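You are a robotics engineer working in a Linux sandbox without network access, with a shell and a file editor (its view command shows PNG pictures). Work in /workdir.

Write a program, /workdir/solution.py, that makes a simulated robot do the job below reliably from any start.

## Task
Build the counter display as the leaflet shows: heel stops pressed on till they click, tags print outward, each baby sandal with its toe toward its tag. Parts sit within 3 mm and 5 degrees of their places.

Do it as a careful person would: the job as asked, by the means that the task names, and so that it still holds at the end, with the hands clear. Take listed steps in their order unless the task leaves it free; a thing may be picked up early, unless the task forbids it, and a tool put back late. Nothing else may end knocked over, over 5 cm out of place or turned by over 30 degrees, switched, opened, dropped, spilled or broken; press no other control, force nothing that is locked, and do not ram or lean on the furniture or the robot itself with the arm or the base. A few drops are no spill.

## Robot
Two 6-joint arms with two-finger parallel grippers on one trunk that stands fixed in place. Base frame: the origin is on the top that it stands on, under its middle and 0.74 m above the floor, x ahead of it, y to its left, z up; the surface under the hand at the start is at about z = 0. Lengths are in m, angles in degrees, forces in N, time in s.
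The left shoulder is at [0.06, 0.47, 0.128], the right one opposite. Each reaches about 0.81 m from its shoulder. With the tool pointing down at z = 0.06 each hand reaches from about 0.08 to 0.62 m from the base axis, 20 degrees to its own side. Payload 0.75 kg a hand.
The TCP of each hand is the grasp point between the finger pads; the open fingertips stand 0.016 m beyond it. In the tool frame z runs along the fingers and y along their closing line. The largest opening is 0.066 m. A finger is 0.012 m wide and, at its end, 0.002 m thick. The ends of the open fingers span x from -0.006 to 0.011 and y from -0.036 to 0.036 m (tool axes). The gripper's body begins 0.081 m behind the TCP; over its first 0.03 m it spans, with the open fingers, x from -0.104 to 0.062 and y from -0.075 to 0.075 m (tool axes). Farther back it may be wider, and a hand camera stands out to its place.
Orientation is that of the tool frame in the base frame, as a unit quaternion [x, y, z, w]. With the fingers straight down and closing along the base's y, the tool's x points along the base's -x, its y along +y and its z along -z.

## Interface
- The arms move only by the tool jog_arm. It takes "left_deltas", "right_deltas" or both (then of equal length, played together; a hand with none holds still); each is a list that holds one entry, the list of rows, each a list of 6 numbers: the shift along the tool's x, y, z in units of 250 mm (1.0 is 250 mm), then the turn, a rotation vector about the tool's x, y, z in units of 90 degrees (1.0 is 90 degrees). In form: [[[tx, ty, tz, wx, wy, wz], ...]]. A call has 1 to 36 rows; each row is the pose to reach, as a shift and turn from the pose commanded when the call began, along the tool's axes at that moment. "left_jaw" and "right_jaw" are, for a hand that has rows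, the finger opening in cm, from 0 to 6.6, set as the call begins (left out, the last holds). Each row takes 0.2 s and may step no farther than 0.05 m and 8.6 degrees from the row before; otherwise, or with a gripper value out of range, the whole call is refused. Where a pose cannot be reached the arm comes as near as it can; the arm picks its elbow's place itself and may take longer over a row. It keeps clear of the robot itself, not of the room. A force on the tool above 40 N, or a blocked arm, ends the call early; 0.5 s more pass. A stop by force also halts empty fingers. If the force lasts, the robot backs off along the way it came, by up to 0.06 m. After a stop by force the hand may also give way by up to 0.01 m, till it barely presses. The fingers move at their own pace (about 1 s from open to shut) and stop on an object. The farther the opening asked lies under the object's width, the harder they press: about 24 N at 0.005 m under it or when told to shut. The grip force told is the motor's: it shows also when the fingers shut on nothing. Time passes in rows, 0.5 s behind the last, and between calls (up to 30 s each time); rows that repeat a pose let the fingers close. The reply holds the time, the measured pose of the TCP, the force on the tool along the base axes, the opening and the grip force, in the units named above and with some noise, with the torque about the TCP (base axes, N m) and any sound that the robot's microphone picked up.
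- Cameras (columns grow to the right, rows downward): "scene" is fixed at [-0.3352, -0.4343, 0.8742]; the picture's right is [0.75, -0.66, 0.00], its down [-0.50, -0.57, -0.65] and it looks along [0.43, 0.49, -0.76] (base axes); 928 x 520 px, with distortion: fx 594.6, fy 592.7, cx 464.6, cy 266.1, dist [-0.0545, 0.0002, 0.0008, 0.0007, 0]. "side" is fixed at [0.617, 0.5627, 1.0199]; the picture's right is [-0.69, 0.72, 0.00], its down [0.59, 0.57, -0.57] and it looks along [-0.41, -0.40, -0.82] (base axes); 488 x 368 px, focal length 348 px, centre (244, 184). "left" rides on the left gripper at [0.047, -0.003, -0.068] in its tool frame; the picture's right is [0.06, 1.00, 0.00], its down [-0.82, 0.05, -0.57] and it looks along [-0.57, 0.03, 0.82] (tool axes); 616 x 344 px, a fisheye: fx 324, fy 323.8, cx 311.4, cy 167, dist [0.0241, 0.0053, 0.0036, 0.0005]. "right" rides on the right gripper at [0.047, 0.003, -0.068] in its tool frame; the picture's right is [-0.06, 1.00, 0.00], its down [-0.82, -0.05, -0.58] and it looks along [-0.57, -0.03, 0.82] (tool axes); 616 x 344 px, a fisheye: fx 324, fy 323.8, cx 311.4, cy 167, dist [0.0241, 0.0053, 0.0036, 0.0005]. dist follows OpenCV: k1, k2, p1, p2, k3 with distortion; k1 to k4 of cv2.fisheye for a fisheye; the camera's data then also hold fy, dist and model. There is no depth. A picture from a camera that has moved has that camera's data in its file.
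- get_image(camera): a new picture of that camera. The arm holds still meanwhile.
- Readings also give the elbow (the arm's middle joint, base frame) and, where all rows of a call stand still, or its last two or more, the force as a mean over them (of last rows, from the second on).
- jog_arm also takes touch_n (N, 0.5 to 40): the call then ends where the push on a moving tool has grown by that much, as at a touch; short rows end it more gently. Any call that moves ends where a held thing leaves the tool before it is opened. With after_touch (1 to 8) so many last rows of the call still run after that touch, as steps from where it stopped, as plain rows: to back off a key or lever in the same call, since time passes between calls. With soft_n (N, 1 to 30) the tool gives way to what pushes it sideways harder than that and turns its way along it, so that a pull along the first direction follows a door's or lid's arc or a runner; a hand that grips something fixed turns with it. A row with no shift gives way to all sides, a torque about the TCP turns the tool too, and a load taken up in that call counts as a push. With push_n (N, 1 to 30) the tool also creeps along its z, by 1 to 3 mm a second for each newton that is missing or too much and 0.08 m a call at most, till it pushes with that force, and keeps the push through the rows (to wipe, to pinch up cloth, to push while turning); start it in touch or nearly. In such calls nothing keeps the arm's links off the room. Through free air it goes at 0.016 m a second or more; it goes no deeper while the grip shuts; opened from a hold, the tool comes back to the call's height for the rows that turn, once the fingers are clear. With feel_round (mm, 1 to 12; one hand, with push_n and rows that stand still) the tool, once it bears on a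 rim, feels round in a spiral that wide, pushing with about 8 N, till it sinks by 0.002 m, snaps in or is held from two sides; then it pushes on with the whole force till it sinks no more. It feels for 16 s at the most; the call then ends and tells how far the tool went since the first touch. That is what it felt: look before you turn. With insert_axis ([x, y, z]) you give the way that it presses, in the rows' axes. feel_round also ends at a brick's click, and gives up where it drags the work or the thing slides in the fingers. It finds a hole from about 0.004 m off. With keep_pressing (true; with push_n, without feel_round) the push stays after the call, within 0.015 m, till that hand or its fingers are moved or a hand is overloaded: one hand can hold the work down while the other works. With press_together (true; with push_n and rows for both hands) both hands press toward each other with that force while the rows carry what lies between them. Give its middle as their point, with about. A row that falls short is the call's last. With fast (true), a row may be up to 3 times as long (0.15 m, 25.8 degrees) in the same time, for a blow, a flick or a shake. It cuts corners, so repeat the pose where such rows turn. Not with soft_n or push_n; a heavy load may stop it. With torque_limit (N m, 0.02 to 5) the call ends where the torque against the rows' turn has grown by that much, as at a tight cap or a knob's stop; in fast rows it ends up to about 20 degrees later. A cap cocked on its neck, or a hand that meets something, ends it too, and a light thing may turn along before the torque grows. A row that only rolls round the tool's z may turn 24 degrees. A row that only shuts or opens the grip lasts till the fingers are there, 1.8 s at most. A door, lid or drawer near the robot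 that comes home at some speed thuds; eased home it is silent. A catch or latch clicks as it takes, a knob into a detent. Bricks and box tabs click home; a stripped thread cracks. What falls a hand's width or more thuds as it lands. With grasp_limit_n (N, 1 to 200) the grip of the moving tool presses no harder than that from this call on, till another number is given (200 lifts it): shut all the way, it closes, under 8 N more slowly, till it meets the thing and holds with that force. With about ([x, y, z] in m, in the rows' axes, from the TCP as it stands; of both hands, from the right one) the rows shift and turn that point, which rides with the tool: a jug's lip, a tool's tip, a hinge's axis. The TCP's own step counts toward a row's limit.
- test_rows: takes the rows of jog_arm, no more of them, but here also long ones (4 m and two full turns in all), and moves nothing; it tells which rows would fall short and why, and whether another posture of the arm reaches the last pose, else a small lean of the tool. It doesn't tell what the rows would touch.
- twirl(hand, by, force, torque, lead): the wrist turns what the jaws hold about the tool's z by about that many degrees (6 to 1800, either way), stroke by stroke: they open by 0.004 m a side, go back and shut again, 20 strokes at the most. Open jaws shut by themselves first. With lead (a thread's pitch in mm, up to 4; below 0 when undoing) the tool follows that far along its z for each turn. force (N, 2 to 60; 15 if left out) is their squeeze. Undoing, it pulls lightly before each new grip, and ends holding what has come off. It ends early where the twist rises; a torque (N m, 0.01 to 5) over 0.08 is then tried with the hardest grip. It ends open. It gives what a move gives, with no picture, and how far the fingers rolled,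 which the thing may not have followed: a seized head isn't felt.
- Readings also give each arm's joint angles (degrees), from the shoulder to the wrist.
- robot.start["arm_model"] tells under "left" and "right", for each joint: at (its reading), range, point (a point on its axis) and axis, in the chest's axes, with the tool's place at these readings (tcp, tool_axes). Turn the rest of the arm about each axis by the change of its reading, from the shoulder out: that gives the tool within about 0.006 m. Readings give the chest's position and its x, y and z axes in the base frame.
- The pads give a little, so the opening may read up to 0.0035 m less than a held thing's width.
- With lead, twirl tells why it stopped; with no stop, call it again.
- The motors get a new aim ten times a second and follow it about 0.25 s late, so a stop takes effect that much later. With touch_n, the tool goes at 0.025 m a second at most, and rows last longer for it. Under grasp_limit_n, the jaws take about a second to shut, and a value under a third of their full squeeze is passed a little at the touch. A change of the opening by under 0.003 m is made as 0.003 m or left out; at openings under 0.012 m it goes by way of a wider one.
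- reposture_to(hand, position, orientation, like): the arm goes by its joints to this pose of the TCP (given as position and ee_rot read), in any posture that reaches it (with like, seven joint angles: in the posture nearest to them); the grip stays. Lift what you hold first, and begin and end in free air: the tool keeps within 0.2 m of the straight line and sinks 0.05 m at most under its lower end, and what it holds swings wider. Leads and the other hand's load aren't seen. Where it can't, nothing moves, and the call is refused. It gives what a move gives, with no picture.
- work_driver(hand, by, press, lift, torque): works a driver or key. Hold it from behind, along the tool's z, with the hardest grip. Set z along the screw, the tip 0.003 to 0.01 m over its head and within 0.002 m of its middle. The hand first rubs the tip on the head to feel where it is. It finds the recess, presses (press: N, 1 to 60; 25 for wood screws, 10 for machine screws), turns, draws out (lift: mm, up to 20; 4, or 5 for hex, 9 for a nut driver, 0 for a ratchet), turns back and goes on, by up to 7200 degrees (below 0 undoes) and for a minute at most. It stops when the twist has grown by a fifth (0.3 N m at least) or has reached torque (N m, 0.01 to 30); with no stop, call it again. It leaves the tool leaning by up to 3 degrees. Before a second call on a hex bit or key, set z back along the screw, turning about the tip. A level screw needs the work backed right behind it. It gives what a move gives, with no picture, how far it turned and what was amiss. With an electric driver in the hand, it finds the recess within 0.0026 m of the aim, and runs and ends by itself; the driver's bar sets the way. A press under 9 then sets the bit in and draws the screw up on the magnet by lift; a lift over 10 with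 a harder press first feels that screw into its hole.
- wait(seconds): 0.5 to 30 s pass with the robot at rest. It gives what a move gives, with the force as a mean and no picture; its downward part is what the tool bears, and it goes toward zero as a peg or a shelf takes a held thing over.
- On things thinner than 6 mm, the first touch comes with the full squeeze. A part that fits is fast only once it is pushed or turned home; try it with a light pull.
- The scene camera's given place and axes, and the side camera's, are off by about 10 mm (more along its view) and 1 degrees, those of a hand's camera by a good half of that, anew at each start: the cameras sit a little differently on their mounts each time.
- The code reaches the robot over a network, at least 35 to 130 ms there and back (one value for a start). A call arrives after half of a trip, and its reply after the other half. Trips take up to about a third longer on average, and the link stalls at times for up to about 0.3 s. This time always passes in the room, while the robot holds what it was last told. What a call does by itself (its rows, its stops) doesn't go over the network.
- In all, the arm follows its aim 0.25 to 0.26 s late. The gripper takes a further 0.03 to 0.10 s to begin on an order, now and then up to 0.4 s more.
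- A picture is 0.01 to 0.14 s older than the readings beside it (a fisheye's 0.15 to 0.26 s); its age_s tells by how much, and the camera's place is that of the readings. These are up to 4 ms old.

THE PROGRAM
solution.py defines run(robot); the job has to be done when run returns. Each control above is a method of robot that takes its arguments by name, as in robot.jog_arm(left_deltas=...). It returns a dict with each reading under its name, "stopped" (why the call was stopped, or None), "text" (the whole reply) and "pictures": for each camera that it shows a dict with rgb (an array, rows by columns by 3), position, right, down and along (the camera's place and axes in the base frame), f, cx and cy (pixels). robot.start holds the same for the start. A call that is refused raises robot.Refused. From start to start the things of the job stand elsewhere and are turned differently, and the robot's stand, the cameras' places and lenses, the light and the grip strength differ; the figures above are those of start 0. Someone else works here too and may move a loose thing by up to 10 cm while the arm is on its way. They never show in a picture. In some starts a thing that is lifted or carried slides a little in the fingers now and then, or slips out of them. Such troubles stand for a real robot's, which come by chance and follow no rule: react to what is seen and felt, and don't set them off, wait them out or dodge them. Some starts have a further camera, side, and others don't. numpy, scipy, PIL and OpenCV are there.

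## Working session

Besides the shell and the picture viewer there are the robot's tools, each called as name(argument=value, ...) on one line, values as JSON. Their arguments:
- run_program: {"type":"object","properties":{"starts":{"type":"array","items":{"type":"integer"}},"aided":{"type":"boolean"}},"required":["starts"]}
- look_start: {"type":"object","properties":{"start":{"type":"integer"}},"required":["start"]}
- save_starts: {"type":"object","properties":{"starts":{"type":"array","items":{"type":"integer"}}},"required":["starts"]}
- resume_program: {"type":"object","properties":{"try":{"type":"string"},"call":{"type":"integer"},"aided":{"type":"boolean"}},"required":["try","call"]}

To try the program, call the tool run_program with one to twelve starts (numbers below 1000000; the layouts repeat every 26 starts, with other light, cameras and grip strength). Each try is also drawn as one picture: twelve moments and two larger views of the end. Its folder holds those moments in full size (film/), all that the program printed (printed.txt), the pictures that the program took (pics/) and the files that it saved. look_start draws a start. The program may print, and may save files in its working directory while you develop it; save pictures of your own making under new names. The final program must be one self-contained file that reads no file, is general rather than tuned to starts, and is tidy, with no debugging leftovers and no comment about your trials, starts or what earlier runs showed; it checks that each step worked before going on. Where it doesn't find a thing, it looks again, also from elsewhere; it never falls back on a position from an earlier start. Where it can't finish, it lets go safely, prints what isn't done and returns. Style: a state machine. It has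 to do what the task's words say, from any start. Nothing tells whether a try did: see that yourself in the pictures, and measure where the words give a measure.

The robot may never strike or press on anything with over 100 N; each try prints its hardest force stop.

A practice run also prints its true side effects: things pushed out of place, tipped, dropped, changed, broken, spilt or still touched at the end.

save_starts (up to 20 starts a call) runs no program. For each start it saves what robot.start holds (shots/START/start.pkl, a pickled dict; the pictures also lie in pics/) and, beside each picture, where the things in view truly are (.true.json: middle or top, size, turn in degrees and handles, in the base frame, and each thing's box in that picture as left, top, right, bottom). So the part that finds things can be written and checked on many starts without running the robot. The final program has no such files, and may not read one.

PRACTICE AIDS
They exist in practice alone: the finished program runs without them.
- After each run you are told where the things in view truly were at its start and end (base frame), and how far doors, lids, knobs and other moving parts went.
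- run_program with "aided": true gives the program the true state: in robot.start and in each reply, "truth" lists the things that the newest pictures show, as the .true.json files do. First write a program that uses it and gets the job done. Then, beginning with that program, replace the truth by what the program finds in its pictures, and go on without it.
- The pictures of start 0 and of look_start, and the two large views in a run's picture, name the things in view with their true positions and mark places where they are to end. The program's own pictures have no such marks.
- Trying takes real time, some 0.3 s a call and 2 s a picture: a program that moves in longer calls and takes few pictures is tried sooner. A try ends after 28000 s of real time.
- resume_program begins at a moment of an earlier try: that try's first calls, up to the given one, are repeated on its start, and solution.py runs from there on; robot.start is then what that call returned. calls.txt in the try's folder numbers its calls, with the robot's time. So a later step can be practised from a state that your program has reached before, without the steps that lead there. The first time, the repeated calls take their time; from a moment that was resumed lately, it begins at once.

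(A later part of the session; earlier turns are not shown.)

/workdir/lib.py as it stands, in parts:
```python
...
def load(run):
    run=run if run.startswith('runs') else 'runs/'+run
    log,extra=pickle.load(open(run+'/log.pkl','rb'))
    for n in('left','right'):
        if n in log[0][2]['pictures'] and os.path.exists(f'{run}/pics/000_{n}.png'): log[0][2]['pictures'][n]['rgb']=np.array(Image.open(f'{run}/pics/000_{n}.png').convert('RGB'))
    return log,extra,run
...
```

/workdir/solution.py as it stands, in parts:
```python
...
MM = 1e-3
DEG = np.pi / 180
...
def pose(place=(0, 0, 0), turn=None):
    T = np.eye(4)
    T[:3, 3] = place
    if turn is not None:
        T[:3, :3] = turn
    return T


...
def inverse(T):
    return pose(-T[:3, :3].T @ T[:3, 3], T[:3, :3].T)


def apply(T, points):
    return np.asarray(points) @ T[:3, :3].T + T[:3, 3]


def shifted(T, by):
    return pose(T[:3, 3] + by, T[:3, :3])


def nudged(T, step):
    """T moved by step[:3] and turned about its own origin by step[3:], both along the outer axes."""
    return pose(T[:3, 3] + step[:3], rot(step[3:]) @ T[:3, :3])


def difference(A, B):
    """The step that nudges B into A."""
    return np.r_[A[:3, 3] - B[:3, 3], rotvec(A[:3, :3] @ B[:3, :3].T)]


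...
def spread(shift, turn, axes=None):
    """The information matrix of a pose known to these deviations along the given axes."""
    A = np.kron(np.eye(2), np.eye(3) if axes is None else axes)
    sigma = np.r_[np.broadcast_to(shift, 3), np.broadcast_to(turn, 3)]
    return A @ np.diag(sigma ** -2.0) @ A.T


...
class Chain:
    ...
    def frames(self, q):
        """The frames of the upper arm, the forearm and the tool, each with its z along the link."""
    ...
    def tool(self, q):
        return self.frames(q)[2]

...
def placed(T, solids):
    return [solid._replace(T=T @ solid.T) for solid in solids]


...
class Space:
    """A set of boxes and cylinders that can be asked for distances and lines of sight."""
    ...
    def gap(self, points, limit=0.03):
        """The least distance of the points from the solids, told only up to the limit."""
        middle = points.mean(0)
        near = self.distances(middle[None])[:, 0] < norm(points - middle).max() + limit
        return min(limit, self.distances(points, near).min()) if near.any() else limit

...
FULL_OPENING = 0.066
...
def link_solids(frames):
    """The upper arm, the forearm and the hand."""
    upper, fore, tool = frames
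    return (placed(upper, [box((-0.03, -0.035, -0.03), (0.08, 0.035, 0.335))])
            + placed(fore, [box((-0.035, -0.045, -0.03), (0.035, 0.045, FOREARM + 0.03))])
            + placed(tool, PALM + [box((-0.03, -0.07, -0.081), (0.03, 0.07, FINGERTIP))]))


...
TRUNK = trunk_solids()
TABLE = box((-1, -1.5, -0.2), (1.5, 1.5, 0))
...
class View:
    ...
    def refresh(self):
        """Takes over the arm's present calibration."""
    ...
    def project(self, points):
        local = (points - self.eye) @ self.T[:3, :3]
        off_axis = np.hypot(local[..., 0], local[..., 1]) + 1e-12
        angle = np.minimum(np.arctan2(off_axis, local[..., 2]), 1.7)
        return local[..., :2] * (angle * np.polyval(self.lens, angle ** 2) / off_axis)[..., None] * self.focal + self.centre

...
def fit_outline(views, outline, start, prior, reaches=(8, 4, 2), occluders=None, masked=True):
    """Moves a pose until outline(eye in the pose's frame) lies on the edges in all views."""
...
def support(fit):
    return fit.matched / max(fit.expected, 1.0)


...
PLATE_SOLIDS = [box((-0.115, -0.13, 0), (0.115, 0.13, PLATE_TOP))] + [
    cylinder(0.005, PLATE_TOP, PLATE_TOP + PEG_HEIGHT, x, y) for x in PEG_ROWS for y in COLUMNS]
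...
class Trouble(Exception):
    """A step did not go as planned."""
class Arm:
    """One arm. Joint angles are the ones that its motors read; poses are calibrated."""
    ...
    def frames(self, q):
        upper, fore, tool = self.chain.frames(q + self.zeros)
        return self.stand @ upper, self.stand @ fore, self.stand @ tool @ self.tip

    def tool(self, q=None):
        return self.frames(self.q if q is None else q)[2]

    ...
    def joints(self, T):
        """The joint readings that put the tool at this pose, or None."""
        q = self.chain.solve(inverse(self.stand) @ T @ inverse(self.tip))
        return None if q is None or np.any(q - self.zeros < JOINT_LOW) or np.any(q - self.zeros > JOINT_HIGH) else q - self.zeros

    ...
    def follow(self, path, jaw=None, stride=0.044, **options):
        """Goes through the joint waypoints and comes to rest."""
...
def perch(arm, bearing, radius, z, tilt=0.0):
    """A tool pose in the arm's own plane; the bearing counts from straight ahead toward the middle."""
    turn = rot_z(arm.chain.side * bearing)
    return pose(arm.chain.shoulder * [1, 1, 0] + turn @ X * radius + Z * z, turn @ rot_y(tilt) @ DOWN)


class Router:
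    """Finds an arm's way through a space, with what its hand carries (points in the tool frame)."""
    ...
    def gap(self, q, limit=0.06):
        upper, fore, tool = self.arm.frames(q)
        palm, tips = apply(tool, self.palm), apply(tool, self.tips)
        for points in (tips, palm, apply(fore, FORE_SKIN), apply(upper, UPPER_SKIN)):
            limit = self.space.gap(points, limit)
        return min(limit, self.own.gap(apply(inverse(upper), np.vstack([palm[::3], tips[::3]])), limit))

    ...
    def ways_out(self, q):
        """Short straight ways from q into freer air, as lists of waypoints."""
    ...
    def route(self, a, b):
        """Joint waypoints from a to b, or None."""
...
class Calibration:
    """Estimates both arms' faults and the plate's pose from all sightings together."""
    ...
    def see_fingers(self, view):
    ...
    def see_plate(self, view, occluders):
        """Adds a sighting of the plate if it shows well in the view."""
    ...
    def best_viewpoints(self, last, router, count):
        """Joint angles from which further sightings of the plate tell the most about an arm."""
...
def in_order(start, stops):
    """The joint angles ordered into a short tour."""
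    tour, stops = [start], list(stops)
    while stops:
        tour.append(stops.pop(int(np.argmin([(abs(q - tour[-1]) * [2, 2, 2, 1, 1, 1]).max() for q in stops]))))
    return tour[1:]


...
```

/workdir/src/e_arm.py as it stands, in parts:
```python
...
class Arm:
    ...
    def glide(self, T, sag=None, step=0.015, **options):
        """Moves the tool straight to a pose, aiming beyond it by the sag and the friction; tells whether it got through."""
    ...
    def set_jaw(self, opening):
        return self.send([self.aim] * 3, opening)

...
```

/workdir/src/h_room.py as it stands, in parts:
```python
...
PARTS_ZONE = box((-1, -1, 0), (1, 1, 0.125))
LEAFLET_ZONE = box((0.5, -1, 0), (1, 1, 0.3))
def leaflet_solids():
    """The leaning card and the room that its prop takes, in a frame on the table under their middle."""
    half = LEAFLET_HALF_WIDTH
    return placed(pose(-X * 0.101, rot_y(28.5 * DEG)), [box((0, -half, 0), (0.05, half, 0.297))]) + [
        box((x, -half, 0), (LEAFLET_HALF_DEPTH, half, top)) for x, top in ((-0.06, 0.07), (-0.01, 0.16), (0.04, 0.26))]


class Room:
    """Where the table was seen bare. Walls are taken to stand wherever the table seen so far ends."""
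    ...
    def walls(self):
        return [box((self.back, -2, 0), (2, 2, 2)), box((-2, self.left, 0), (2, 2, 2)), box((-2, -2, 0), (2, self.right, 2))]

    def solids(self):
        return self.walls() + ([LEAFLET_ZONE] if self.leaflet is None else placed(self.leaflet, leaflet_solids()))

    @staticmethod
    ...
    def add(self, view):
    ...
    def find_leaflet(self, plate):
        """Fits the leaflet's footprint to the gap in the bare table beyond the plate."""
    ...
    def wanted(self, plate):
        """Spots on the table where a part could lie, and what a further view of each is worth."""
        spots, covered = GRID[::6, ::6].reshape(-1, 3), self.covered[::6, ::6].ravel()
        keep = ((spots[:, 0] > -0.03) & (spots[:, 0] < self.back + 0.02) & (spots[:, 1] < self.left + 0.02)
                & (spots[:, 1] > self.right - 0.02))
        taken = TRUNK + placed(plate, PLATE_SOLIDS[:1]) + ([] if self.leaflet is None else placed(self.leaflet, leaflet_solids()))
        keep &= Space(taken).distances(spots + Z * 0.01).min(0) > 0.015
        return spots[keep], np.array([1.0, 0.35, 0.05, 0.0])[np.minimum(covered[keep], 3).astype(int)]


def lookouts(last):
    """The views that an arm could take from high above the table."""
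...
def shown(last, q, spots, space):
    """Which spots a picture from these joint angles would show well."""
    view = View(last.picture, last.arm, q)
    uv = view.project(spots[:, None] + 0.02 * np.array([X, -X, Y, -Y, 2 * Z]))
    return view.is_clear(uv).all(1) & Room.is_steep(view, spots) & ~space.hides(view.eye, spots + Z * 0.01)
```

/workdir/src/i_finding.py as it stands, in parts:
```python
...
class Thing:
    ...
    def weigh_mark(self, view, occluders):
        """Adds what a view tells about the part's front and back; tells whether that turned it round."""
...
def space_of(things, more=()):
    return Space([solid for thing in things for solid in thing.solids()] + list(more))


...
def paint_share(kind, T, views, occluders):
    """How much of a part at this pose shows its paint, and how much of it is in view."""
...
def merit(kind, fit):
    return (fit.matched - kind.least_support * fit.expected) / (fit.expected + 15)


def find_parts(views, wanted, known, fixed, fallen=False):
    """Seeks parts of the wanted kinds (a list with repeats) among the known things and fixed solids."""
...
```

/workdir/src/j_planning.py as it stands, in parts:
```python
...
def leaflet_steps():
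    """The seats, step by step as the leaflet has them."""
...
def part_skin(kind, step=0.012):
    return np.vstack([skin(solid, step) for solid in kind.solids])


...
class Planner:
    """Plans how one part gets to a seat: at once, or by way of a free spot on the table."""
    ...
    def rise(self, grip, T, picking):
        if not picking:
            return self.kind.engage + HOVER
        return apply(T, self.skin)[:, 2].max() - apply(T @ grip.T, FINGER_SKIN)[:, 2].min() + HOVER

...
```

```bash
cd /workdir && cat > src/z_job.py <<'E'
# ---------------------------------------------------------------- the job

SEEN_BEFORE = spread([4 * MM, 4 * MM, 1.2 * MM], np.array([0.25, 0.25, 4]) * DEG)
IN_DISPLAY = spread([1.5 * MM, 1.5 * MM, 1.2 * MM], np.array([0.15, 0.15, 0.4]) * DEG)


def in_frame(kind, T):
    """The outline of a part that has this pose in some frame, as an outline of that frame."""
    def outline(eye):
        return [e._replace(points=apply(T, e.points), along=e.along @ T[:3, :3].T, outward=e.outward @ T[:3, :3].T)
                for e in kind.outline(apply(inverse(T), eye))]
    return outline


class Job:
    """The state machine: each state is a method that returns the next one."""

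    def __init__(self, robot):
        self.arms = [Arm(robot, name) for name in ("left", "right")]
        self.calibration, self.room, self.steps = Calibration(self.arms), Room(), leaflet_steps()
        self.seats = sum(self.steps, [])
        self.things, self.missing, self.views = [], [seat.kind for seat in self.seats], []
        self.move = self.hold = self.goal = None
        self.parked = set()

    @property
    def plate(self):
        return self.calibration.plate

    def other(self, arm):
        return self.arms[arm is self.arms[0]]

    def parking(self, arm):
        return arm.joints(perch(arm, 12 * DEG, 0.28, 0.28))

    def furniture(self):
        return TRUNK + self.room.solids()

    def space(self, arm, without=None):
        """Everything that an arm could run into."""
        other = self.other(arm)
        return space_of([thing for thing in self.things if thing is not without],
                        self.furniture() + link_solids(other.frames(other.q)) + [TABLE]
                        + ([] if self.plate is None else placed(self.plate, PLATE_SOLIDS)))

    def occluders(self, view, *without):
        return space_of([thing for thing in self.things if thing not in without], view.robot_shape + self.room.leaflet_solids())

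    def look(self, arm):
        view, other = arm.look(), self.other(arm)
        view.robot_shape = TRUNK + link_solids(other.frames(other.q)) + link_solids(arm.frames(arm.q))[:2]
        note_view(view)  # dev
        return view

    def high_router(self, arm):
        """Routes that stay above any part, seen or not."""
        return Router(arm, self.space(arm) + [PARTS_ZONE], arm.opening)

    def go_high(self, arm, q):
        """Takes an empty hand to these joint angles over the top of everything; tells whether there was a way."""
        router, path = self.high_router(arm), []
        if router.gap(arm.q) < 0.01:
            ways = Router(arm, self.space(arm), arm.opening).ways_out(arm.q)
            path = min(ways, key=lambda way: (-min(router.gap(way[-1]), 0.025), len(way)))[1:]
        rest = router.route(path[-1] if path else arm.q, q)
        if rest is not None:
            self.parked.discard(arm)
            arm.follow(path + rest, FULL_OPENING if not path else None)
        return rest is not None

    def park(self, arm):
        if arm not in self.parked and not self.go_high(arm, self.parking(arm)):
            raise Trouble(f"the {arm.name} arm finds no way to its parking place")
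        self.parked.add(arm)

    # ------------------------------------------------------------ states: getting to know the table

    def calibrate(self):
        for arm in self.arms:
            self.park(self.other(arm))
            for bearing, radius, z, tilt in ((62, 0.36, 0.3, 0), (64, 0.48, 0.28, -10), (45, 0.36, 0.3, 0), (75, 0.4, 0.3, 0)):
                q = arm.joints(perch(arm, bearing * DEG, radius, z, tilt * DEG))
                if q is not None and self.go_high(arm, q) and self.sight_plate(arm):
                    break
            else:
                raise Trouble("the plate is not in sight")
            for q in in_order(arm.aim, self.calibration.best_viewpoints(self.views[-1], self.high_router(arm), 6)):
                if self.go_high(arm, q):
                    self.sight_plate(arm)
            for view in self.views:
                view.refresh()
                if view.arm is arm:
                    self.room.add(view)
            self.room.find_leaflet(self.plate)
            self.scan(arm, 10)
        return self.take_stock

    def sight_plate(self, arm):
        view = self.look(arm)
        self.views.append(view)
        if sum(s.arm is arm and not s.of_plate for s in self.calibration.sightings) < 3:
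            self.calibration.see_fingers(view)
        return self.calibration.see_plate(view, Space(view.robot_shape))

    def scan(self, arm, most):
        """Looks over the stretches of table that the views so far show too poorly."""
        last = next(view for view in reversed(self.views) if view.arm is arm)
        options = lookouts(last)
        for _ in range(most):
            spots, worth = self.room.wanted(self.plate)
            worth = worth * np.where(spots[:, 1] * arm.chain.side < 0.1, 1.0, 0.2)
            router, hiding = self.high_router(arm), Space(TRUNK + self.room.leaflet_solids())
            gains = [(worth @ shown(last, q, spots, hiding)) / (1 + 0.15 * abs(q - arm.q).max()) for q in options]
            k = next((k for k in np.argsort(gains)[::-1] if gains[k] > 12 and router.gap(options[k]) > 0.025), None)
            if k is None:
                break
            if self.go_high(arm, options.pop(k)):
                self.views.append(self.look(arm))
                self.calibration.see_plate(self.views[-1], Space(self.views[-1].robot_shape))
                self.room.add(self.views[-1])
                self.room.find_leaflet(self.plate)

    def take_stock(self):
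        for view in self.views:
            view.refresh()
        fixed = TRUNK + self.room.leaflet_solids() + placed(self.plate, PLATE_SOLIDS[:1])
        for thing in find_parts(self.views, self.missing, self.things, fixed):
            self.things.append(thing)
            self.missing.remove(thing.kind)
        note("stock", "missing", [k.name for k in self.missing], "plate", show(self.plate), len(self.views))  # dev
        return self.choose

    # ------------------------------------------------------------ states: moving one part

    def planner(self, thing):
        fixed = {arm: self.furniture() + link_solids(self.other(arm).frames(self.parking(self.other(arm)))) for arm in self.arms}
        return Planner(self.arms, thing, [other for other in self.things if other is not thing], fixed, self.plate)

    def choose(self):
        checkpoint(self)  # dev
        step = next((step for step in self.steps if any(seat.thing is None for seat in step)), None)
        if step is None:
            return self.finish
        self.move = None
        for seat in (seat for seat in step if seat.thing is None):
            planners = [self.planner(thing) for thing in self.things if thing.kind is seat.kind and thing.seat is None]
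            for plan in (Planner.direct, Planner.relay):
                for planner in planners if plan is Planner.direct or self.move is None or self.move.cost > RELAY_COST + 2 else ():
                    self.move = plan(planner, seat, np.inf if self.move is None else self.move.cost) or self.move
            if self.move is not None:
                note_move(self.move, seat)  # dev
                return self.approach
        raise Trouble("no part of this step can be gripped")

    def confirm(self, thing, view):
        """Corrects a part's pose by a close view; tells whether the part is there."""
        occluders = self.occluders(view, thing) + placed(self.plate, PLATE_SOLIDS[:1])
        fits = [fit_outline([view], thing.kind.outline, thing.T, SEEN_BEFORE, reaches, occluders) for reaches in ((16, 8, 4, 2, 2), (6, 3, 2, 2))]
        fit = max(fits, key=lambda fit: fit.matched)
        note_fit("confirm", view, thing.kind.outline, fit, thing.T)  # dev
        there = merit(thing.kind, fit) > 0 and paint_share(thing.kind, fit.T, [view], occluders)[0] > thing.kind.least_paint / 2
        if there:
            thing.T = fit.T
        return there

    def approach(self):
        thing, pick = self.move.thing, self.move.pick
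        arm, was = pick.arm, thing.T
        self.park(self.other(arm))
        self.parked.discard(arm)
        path = Router(arm, self.space(arm), max(arm.opening, pick.opening)).route(arm.q, arm.joints(shifted(pick.part @ pick.grip.T, Z * pick.rise)))
        if path is None:
            raise Trouble(f"there is no way to the {thing.kind.name}")
        arm.follow(path, pick.opening)
        view = self.look(arm)
        if not self.confirm(thing, view):
            raise Trouble(f"the {thing.kind.name} is gone")
        if thing.weigh_mark(view, self.occluders(view, thing)):
            return self.choose
        self.move = self.move._replace(pick=pick._replace(part=thing.T @ inverse(was) @ pick.part))
        return self.grasp

    def grasp(self):
        thing, pick = self.move.thing, self.move.pick
        arm, T = pick.arm, pick.part @ pick.grip.T
        for height in (pick.rise - HOVER + 0.012, pick.rise - HOVER + 0.003, 0.006, 0.0):
            if not arm.glide(shifted(T, Z * height)):
                raise Trouble(f"the hand met something on its way down to the {thing.kind.name}")
            note("  down %.0f" % (height / MM), difference(arm.tool(), shifted(T, Z * height))[:3] / MM)  # dev
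        arm.set_jaw(0)
        note("  grip", arm.opening, arm.reply[arm.name + "_finger_force"], difference(arm.tool(), T)[:3] / MM)  # dev
        if abs(arm.opening - pick.grip.width) > 0.007:
            raise Trouble(f"the fingers missed the {thing.kind.name}")
        ideal = inverse(pick.grip.T)
        self.hold = nudged(ideal, difference(inverse(arm.tool()) @ pick.part, ideal) * [1, 0, 1, 0, 1, 0])
        if not arm.glide(shifted(T, Z * pick.rise)):
            raise Trouble(f"the {thing.kind.name} did not come up")
        return self.carry

    def see_hold(self, view):
        """Measures how the part lies in the fingers."""
        thing = self.move.thing
        prior = spread([3 * MM, 0.7 * MM, 3 * MM], np.array([0.7, 4, 0.7]) * DEG, view.tool[:3, :3])
        outline = in_frame(thing.kind, self.hold)
        fits = [fit_outline([view], outline, view.tool, prior, reaches) for reaches in ((24, 12, 6, 3, 2, 2), (8, 4, 2, 2))]
        fit = max(fits, key=lambda fit: fit.matched)
        note_fit("hold", view, outline, fit, view.tool, True)  # dev
        self.hold = inverse(view.tool) @ fit.T @ self.hold
        thing.T = view.tool @ self.hold

    def see_seat(self, view):
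        """Where the seat is, as this view shows it."""
        seat = self.move.seat
        base = None if seat.base is None else seat.base.thing
        outline, T = (plate_outline, self.plate) if base is None else (base.kind.outline, base.T)
        fit = fit_outline([view], outline, T, IN_DISPLAY, (8, 4, 2, 2), self.occluders(view, base))
        note_fit("seat", view, outline, fit, T)  # dev
        return (fit.T if fit.matched > 15 and support(fit) > 0.5 else T) @ seat.place

    def carry(self):
        thing, place = self.move.thing, self.move.place
        arm = place.arm
        self.see_hold(self.look(arm))
        router = Router(arm, self.space(arm, thing), arm.opening, apply(self.hold, part_skin(thing.kind)))
        q = arm.joints(shifted(place.part @ inverse(self.hold), Z * place.rise))
        path = None if q is None else router.route(arm.q, q)
        if path is None:
            raise Trouble(f"there is no way to carry the {thing.kind.name}")
        arm.follow(path, stride=0.03)
        view = self.look(arm)
        self.see_hold(view)
        self.goal = place.part
        if self.move.seat is not None:
            self.goal = self.see_seat(view) @ inverse(self.move.seat.pose(self.plate)) @ place.part
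        return self.set_down

    def set_down(self):
        thing, arm, seat = self.move.thing, self.move.place.arm, self.move.seat
        engage = thing.kind.engage if seat is not None else 0.0
        T = self.goal @ inverse(self.hold)

        def off(height=0.0):
            return difference(arm.tool() @ self.hold, shifted(self.goal, Z * height)) / np.repeat([MM, DEG], 3)
        for height in (0.014, 0.007, 0.002):
            arm.glide(shifted(T, Z * (engage + height)))
            note("  down %.0f" % (height / MM), off(engage + height), arm.reply[arm.name + "_force"])  # dev
        sag = arm.sag()
        for height in ([engage - 0.005, -0.002, -0.005] if engage else [-0.002]) + [-0.010, -0.015] * (thing.kind is STOP and seat is not None):
            arm.glide(shifted(T, Z * height), sag, 0.004)
            note("  in %.0f" % (height / MM), off(), arm.reply[arm.name + "_force"], arm.reply["stopped"], heard(arm.reply))  # dev
        arm.glide(shifted(arm.tool(), Z * 0.0), sag)
        note("  relax", off(), arm.reply[arm.name + "_force"])  # dev
        thing.T = self.goal
        arm.set_jaw(self.move.place.opening)
        self.hold = None
        arm.glide(shifted(T, Z * self.planner(thing).rise(self.move.place.grip, self.goal, True)), sag)
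        view = self.look(arm)
        self.confirm(thing, view)
        if seat is not None:
            thing.seat, seat.thing = seat, thing
        return self.choose

    # ------------------------------------------------------------ states: the end

    def finish(self):
        for arm in self.arms:
            self.park(arm)
        return None


def run(robot):
    job = Job(robot)
    state = job.calibrate
    job, state = restored(job, state)  # dev
    while state is not None:
        state = state()
E
python3 - <<'E'
def sub(f,a,b,n=1):
    s=open(f).read();assert a in s,(f,a);open(f,'w').write(s.replace(a,b,n))
sub('/workdir/src/h_room.py','''    def solids(self):
        return self.walls() + ([LEAFLET_ZONE] if self.leaflet is None else placed(self.leaflet, leaflet_solids()))
''','''    def leaflet_solids(self):
        return [] if self.leaflet is None else placed(self.leaflet, leaflet_solids())

    def solids(self):
        return self.walls() + (self.leaflet_solids() or [LEAFLET_ZONE])
''')
sub('/workdir/src/h_room.py',"([] if self.leaflet is None else placed(self.leaflet, leaflet_solids()))\n        keep","self.leaflet_solids()\n        keep")
E
cat > build.py <<'E'
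"""build.py dev [K=V ...] | final"""
import glob,sys,re
mode=sys.argv[1] if len(sys.argv)>1 else 'dev'
s=''.join(open(f).read() for f in sorted(glob.glob('/workdir/src/[a-z]_*.py')))
if mode=='final': s=''.join(l for l in s.splitlines(True) if not l.rstrip().endswith('# dev'))
else: s+='\n\n'+open('/workdir/dev/recorder.py').read()+'\n'+'\n'.join(sys.argv[2:])
open('/workdir/solution.py','w').write(s.rstrip('\n')+'\n')
compile(s,'solution.py','exec');print(len(s.splitlines()),'lines')
E
cat > dev/recorder.py <<'E'
import pickle, traceback, time as _time, os, re, copy
np.set_printoptions(precision=1, suppress=True, linewidth=200)
RESUME=None;STOP_AFTER=None;VERBOSE=False
def show(T): return '(%.1f %.1f %.1f | %s)'%(*(T[:3,3]*1e3),' '.join('%.1f'%a for a in Rotation.from_matrix(T[:3,:3]).as_euler('xyz',True)))
class Recorder:
    def __init__(s, robot):
        s.robot=robot; s.Refused=robot.Refused; s.start=robot.start; s.log=[('start',{},s.slim(robot.start))]; s.extra={'views':[],'shapes':[],'fits':[]}; s.t=0; s.notes=open('notes.txt','w'); s.count=0; s.base=0
    def slim(s, r):
        r=dict(r); r['pictures']={k:{a:b for a,b in p.items() if a!='rgb'} for k,p in r.get('pictures',{}).items()}; return r
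    def __getattr__(s, name):
        f=getattr(s.robot,name)
        def call(**k):
            r=f(**k); s.log.append((name,k,s.slim(r))); s.t=r.get('t',s.t)
            if r.get('stopped') or heard(r): note('  !',name,r.get('stopped'),heard(r))
            return r
        return call
    def save(s): pickle.dump((s.log,s.extra),open('log.pkl','wb'))
def heard(r): return ' '.join(l for l in r.get('text','').splitlines() if re.search('sound|heard|click|thud',l))
def note(*a): print('%d t%.0f'%(len(REC.log)-1+REC.base,REC.t),*a,file=REC.notes,flush=True)
def note_view(v):
    v.index=len(REC.extra['views']);REC.extra['views'].append((len(REC.log)-1,v.arm.name,v.q,''));REC.extra['shapes'].append([tuple(s) for s in v.robot_shape])
def note_fit(label,view,outline,fit,T0,local=False):
    d=difference(fit.T,T0)
    if local: d=np.r_[d[:3]@T0[:3,:3],d[3:]@T0[:3,:3]]
    note('  %s v%d %.0f/%.0f'%(label,view.index,fit.matched,fit.expected),d/np.repeat([MM,DEG],3))
    REC.extra['fits'].append((label,view.index,view.project(apply(fit.T,np.vstack([e.points for e in outline(apply(inverse(fit.T),view.eye))])))))
def note_move(m,seat):
    tl=lambda b:round(np.degrees(np.arccos(min(1,-(b.part@b.grip.T)[2,2]))))
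    note('MOVE',m.thing.kind.name,show(m.thing.T),'->',seat.name if m.seat else 'relay '+show(m.place.part),m.pick.arm.name,'tilt',tl(m.pick),tl(m.place),'open %.0f'%(m.pick.opening*1e3),'cost %.1f %.1f'%(m.pick.cost,m.place.cost))
KINDS={k.name:k for k in POSTS+[SHELF,STOP]+TAGS+SANDALS}
class Pk(pickle.Pickler):
    def persistent_id(s,o):
        if isinstance(o,Kind): return o.name
        if o is REC: return 'REC'
        if isinstance(o,type) and o.__name__ in globals() and globals()[o.__name__] is o and o.__module__==Job.__module__: return 'class '+o.__name__
class Un(pickle.Unpickler):
    def persistent_load(s,k): return REC if k=='REC' else globals()[k[6:]] if k.startswith('class ') else KINDS[k]
def checkpoint(job):
    os.makedirs('cp',exist_ok=True);keep=job.views;last={v.arm:v for v in keep}
    for v in last.values(): v.features={}
    job.views=list(last.values())
    try: Pk(open('cp/%d.pkl'%(len(REC.log)-1+REC.base),'wb')).dump(job)
    finally: job.views=keep
    REC.extra.update(plate=job.plate,faults={a.name:a.fault for a in job.arms},leaflet=job.room.leaflet,things=[(t.kind.name,t.T) for t in job.things])
    if STOP_AFTER is not None and sum(s.thing is not None for s in job.seats)>=STOP_AFTER: raise KeyboardInterrupt
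def restored(job,state):
    if RESUME is None: return job,state
    old=Un(open('/workdir/runs/%s/cp/%d.pkl'%RESUME,'rb')).load();REC.base=RESUME[1]
    job.__dict__.update(old.__dict__);return job,job.choose
_run=run
def run(robot):
    global REC
    REC=Recorder(robot)
    try: _run(REC)
    except KeyboardInterrupt: pass
    except Exception: traceback.print_exc(file=__import__('sys').stdout);note(traceback.format_exc())
    note('END cpu %.0f'%_time.process_time());REC.save()
E
python3 build.py dev
```

```text
1911 lines
```

run_program(starts=[21,12])

```text
start 21: the program ran to its end; ended at 809 s after 482 calls; force stops 0; side effects: none; picture: runs/012_start21/film.png
truly, at the start (base frame, m): short post middle [0.431, 0.028, 0.024], turned 37.0 degrees; short post middle [0.298, -0.296, 0.024], turned -95.0 degrees; display shelf middle [0.271, 0.195, 0.009], turned -94.0 degrees; article tag middle [0.34, -0.239, 0.017], turned -171.0 degrees; baby sandal middle [0.495, -0.425, 0.028], turned 162.0 degrees; medium post middle [0.443, 0.346, 0.042], turned 138.0 degrees; medium post middle [0.525, 0.328, 0.042], turned 136.0 degrees; display shelf middle [0.206, 0.306, 0.009], turned -89.0 degrees; article tag middle [0.317, -0.466, 0.017], turned 151.0 degrees; baby sandal middle [0.189, -0.331, 0.024], turned -104.0 degrees; tall post middle [0.336, 0.301, 0.059], turned -56.0 degrees; tall post middle [0.446, 0.234, 0.059], turned -124.0 degrees; display shelf middle [0.315, 0.483, 0.009], turned -126.0 degrees; article tag middle [0.425, -0.305, 0.017], turned -160.0 degrees; baby sandal middle [0.211, -0.212, 0.027], turned -66.0 degrees; heel stop middle [0.352, -0.341, 0.011], turned 135.0 degrees
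truly, at the end (base frame, m): short post middle [0.326, 0.085, 0.048], turned 27.0 degrees; short post middle [0.225, 0.085, 0.048], turned -60.0 degrees; display shelf middle [0.275, 0.0, 0.108], turned -89.0 degrees; article tag middle [0.158, 0.085, 0.033], turned -90.0 degrees; baby sandal middle [0.273, 0.087, 0.105], turned -89.0 degrees; medium post middle [0.325, 0.0, 0.066], turned 94.0 degrees; medium post middle [0.225, 0.0, 0.066], turned 81.0 degrees; display shelf middle [0.275, -0.084, 0.143], turned -90.0 degrees; article tag middle [0.158, 0.001, 0.033], turned -89.0 degrees; baby sandal middle [0.27, 0.004, 0.132], turned -90.0 degrees; tall post middle [0.225, -0.085, 0.083], turned -99.0 degrees; tall post middle [0.325, -0.085, 0.083], turned -159.0 degrees; display shelf middle [0.278, 0.083, 0.077], turned -86.0 degrees; article tag middle [0.158, -0.084, 0.033], turned -89.0 degrees; baby sandal middle [0.267, -0.084, 0.17], turned -90.0 degrees; heel stop middle [0.354, 0.088, 0.084], turned 162.0 degrees

start 12: the program ran to its end; ended at 354 s after 179 calls; force stops 0; side effects: none; picture: runs/012_start12/film.png
truly, at the start (base frame, m): short post middle [0.49, 0.302, 0.024], turned -12.0 degrees; short post middle [0.475, -0.045, 0.024], turned -101.0 degrees; display shelf middle [0.334, 0.101, 0.009], turned -94.0 degrees; article tag middle [0.391, -0.593, 0.017], turned -160.0 degrees; baby sandal middle [0.205, -0.618, 0.028], turned 86.0 degrees; medium post middle [0.426, 0.342, 0.042], turned 9.0 degrees; medium post middle [0.29, 0.285, 0.042], turned 134.0 degrees; display shelf middle [0.223, 0.191, 0.009], turned -90.0 degrees; article tag middle [0.22, -0.401, 0.017], turned 44.0 degrees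; baby sandal middle [0.315, -0.356, 0.024], turned 1.0 degrees; tall post middle [0.409, 0.217, 0.059], turned -112.0 degrees; tall post middle [0.416, 0.265, 0.059], turned -112.0 degrees; display shelf middle [0.152, 0.309, 0.009], turned 99.0 degrees; article tag middle [0.414, -0.529, 0.017], turned 43.0 degrees; baby sandal middle [0.2, -0.337, 0.027], turned -92.0 degrees; heel stop middle [0.417, -0.329, 0.011], turned -108.0 degrees
truly, at the end (base frame, m): short post middle [0.275, -0.015, 0.048], turned -114.0 degrees; short post middle [0.406, 0.013, 0.037], turned 116.0 degrees; display shelf middle [0.334, 0.101, 0.009], turned -94.0 degrees; article tag middle [0.391, -0.593, 0.017], turned -160.0 degrees; baby sandal middle [0.205, -0.618, 0.028], turned 86.0 degrees; medium post middle [0.275, -0.101, 0.066], turned -18.0 degrees; medium post middle [0.375, -0.1, 0.066], turned -19.0 degrees; display shelf middle [0.223, 0.191, 0.009], turned -90.0 degrees; article tag middle [0.22, -0.401, 0.017], turned 44.0 degrees; baby sandal middle [0.315, -0.356, 0.024], turned 1.0 degrees; tall post middle [0.375, -0.185, 0.083], turned 95.0 degrees; tall post middle [0.416, 0.265, 0.059], turned -112.0 degrees; display shelf middle [0.152, 0.309, 0.009], turned 99.0 degrees; article tag middle [0.414, -0.529, 0.017], turned 43.0 degrees; baby sandal middle [0.2, -0.337, 0.027], turned -92.0 degrees; heel stop middle [0.417, -0.329, 0.011], turned -108.0 degrees
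Traceback (most recent call last):
  File "solution.py", line 1907, in run
    try: _run(REC)
         ~~~~^^^^^
  File "solution.py", line 1851, in run
    state = state()
  File "solution.py", line 1831, in set_down
    arm.glide(shifted(T, Z * self.planner(thing).rise(self.move.place.grip, self.goal, True)), sag)
    ~~~~~~~~~^^^^^^^^^^^^^^^^^^^^^^^^^^^^^^^^^^^^^^^^^^^^^^^^^^^^^^^^^^^^^^^^^^^^^^^^^^^^^^^^^^^^^^
  File "solution.py", line 884, in glide
    raise Trouble(f"the {self.name} arm cannot reach that far")
<run_path>.Trouble: the left arm cannot reach that far
```

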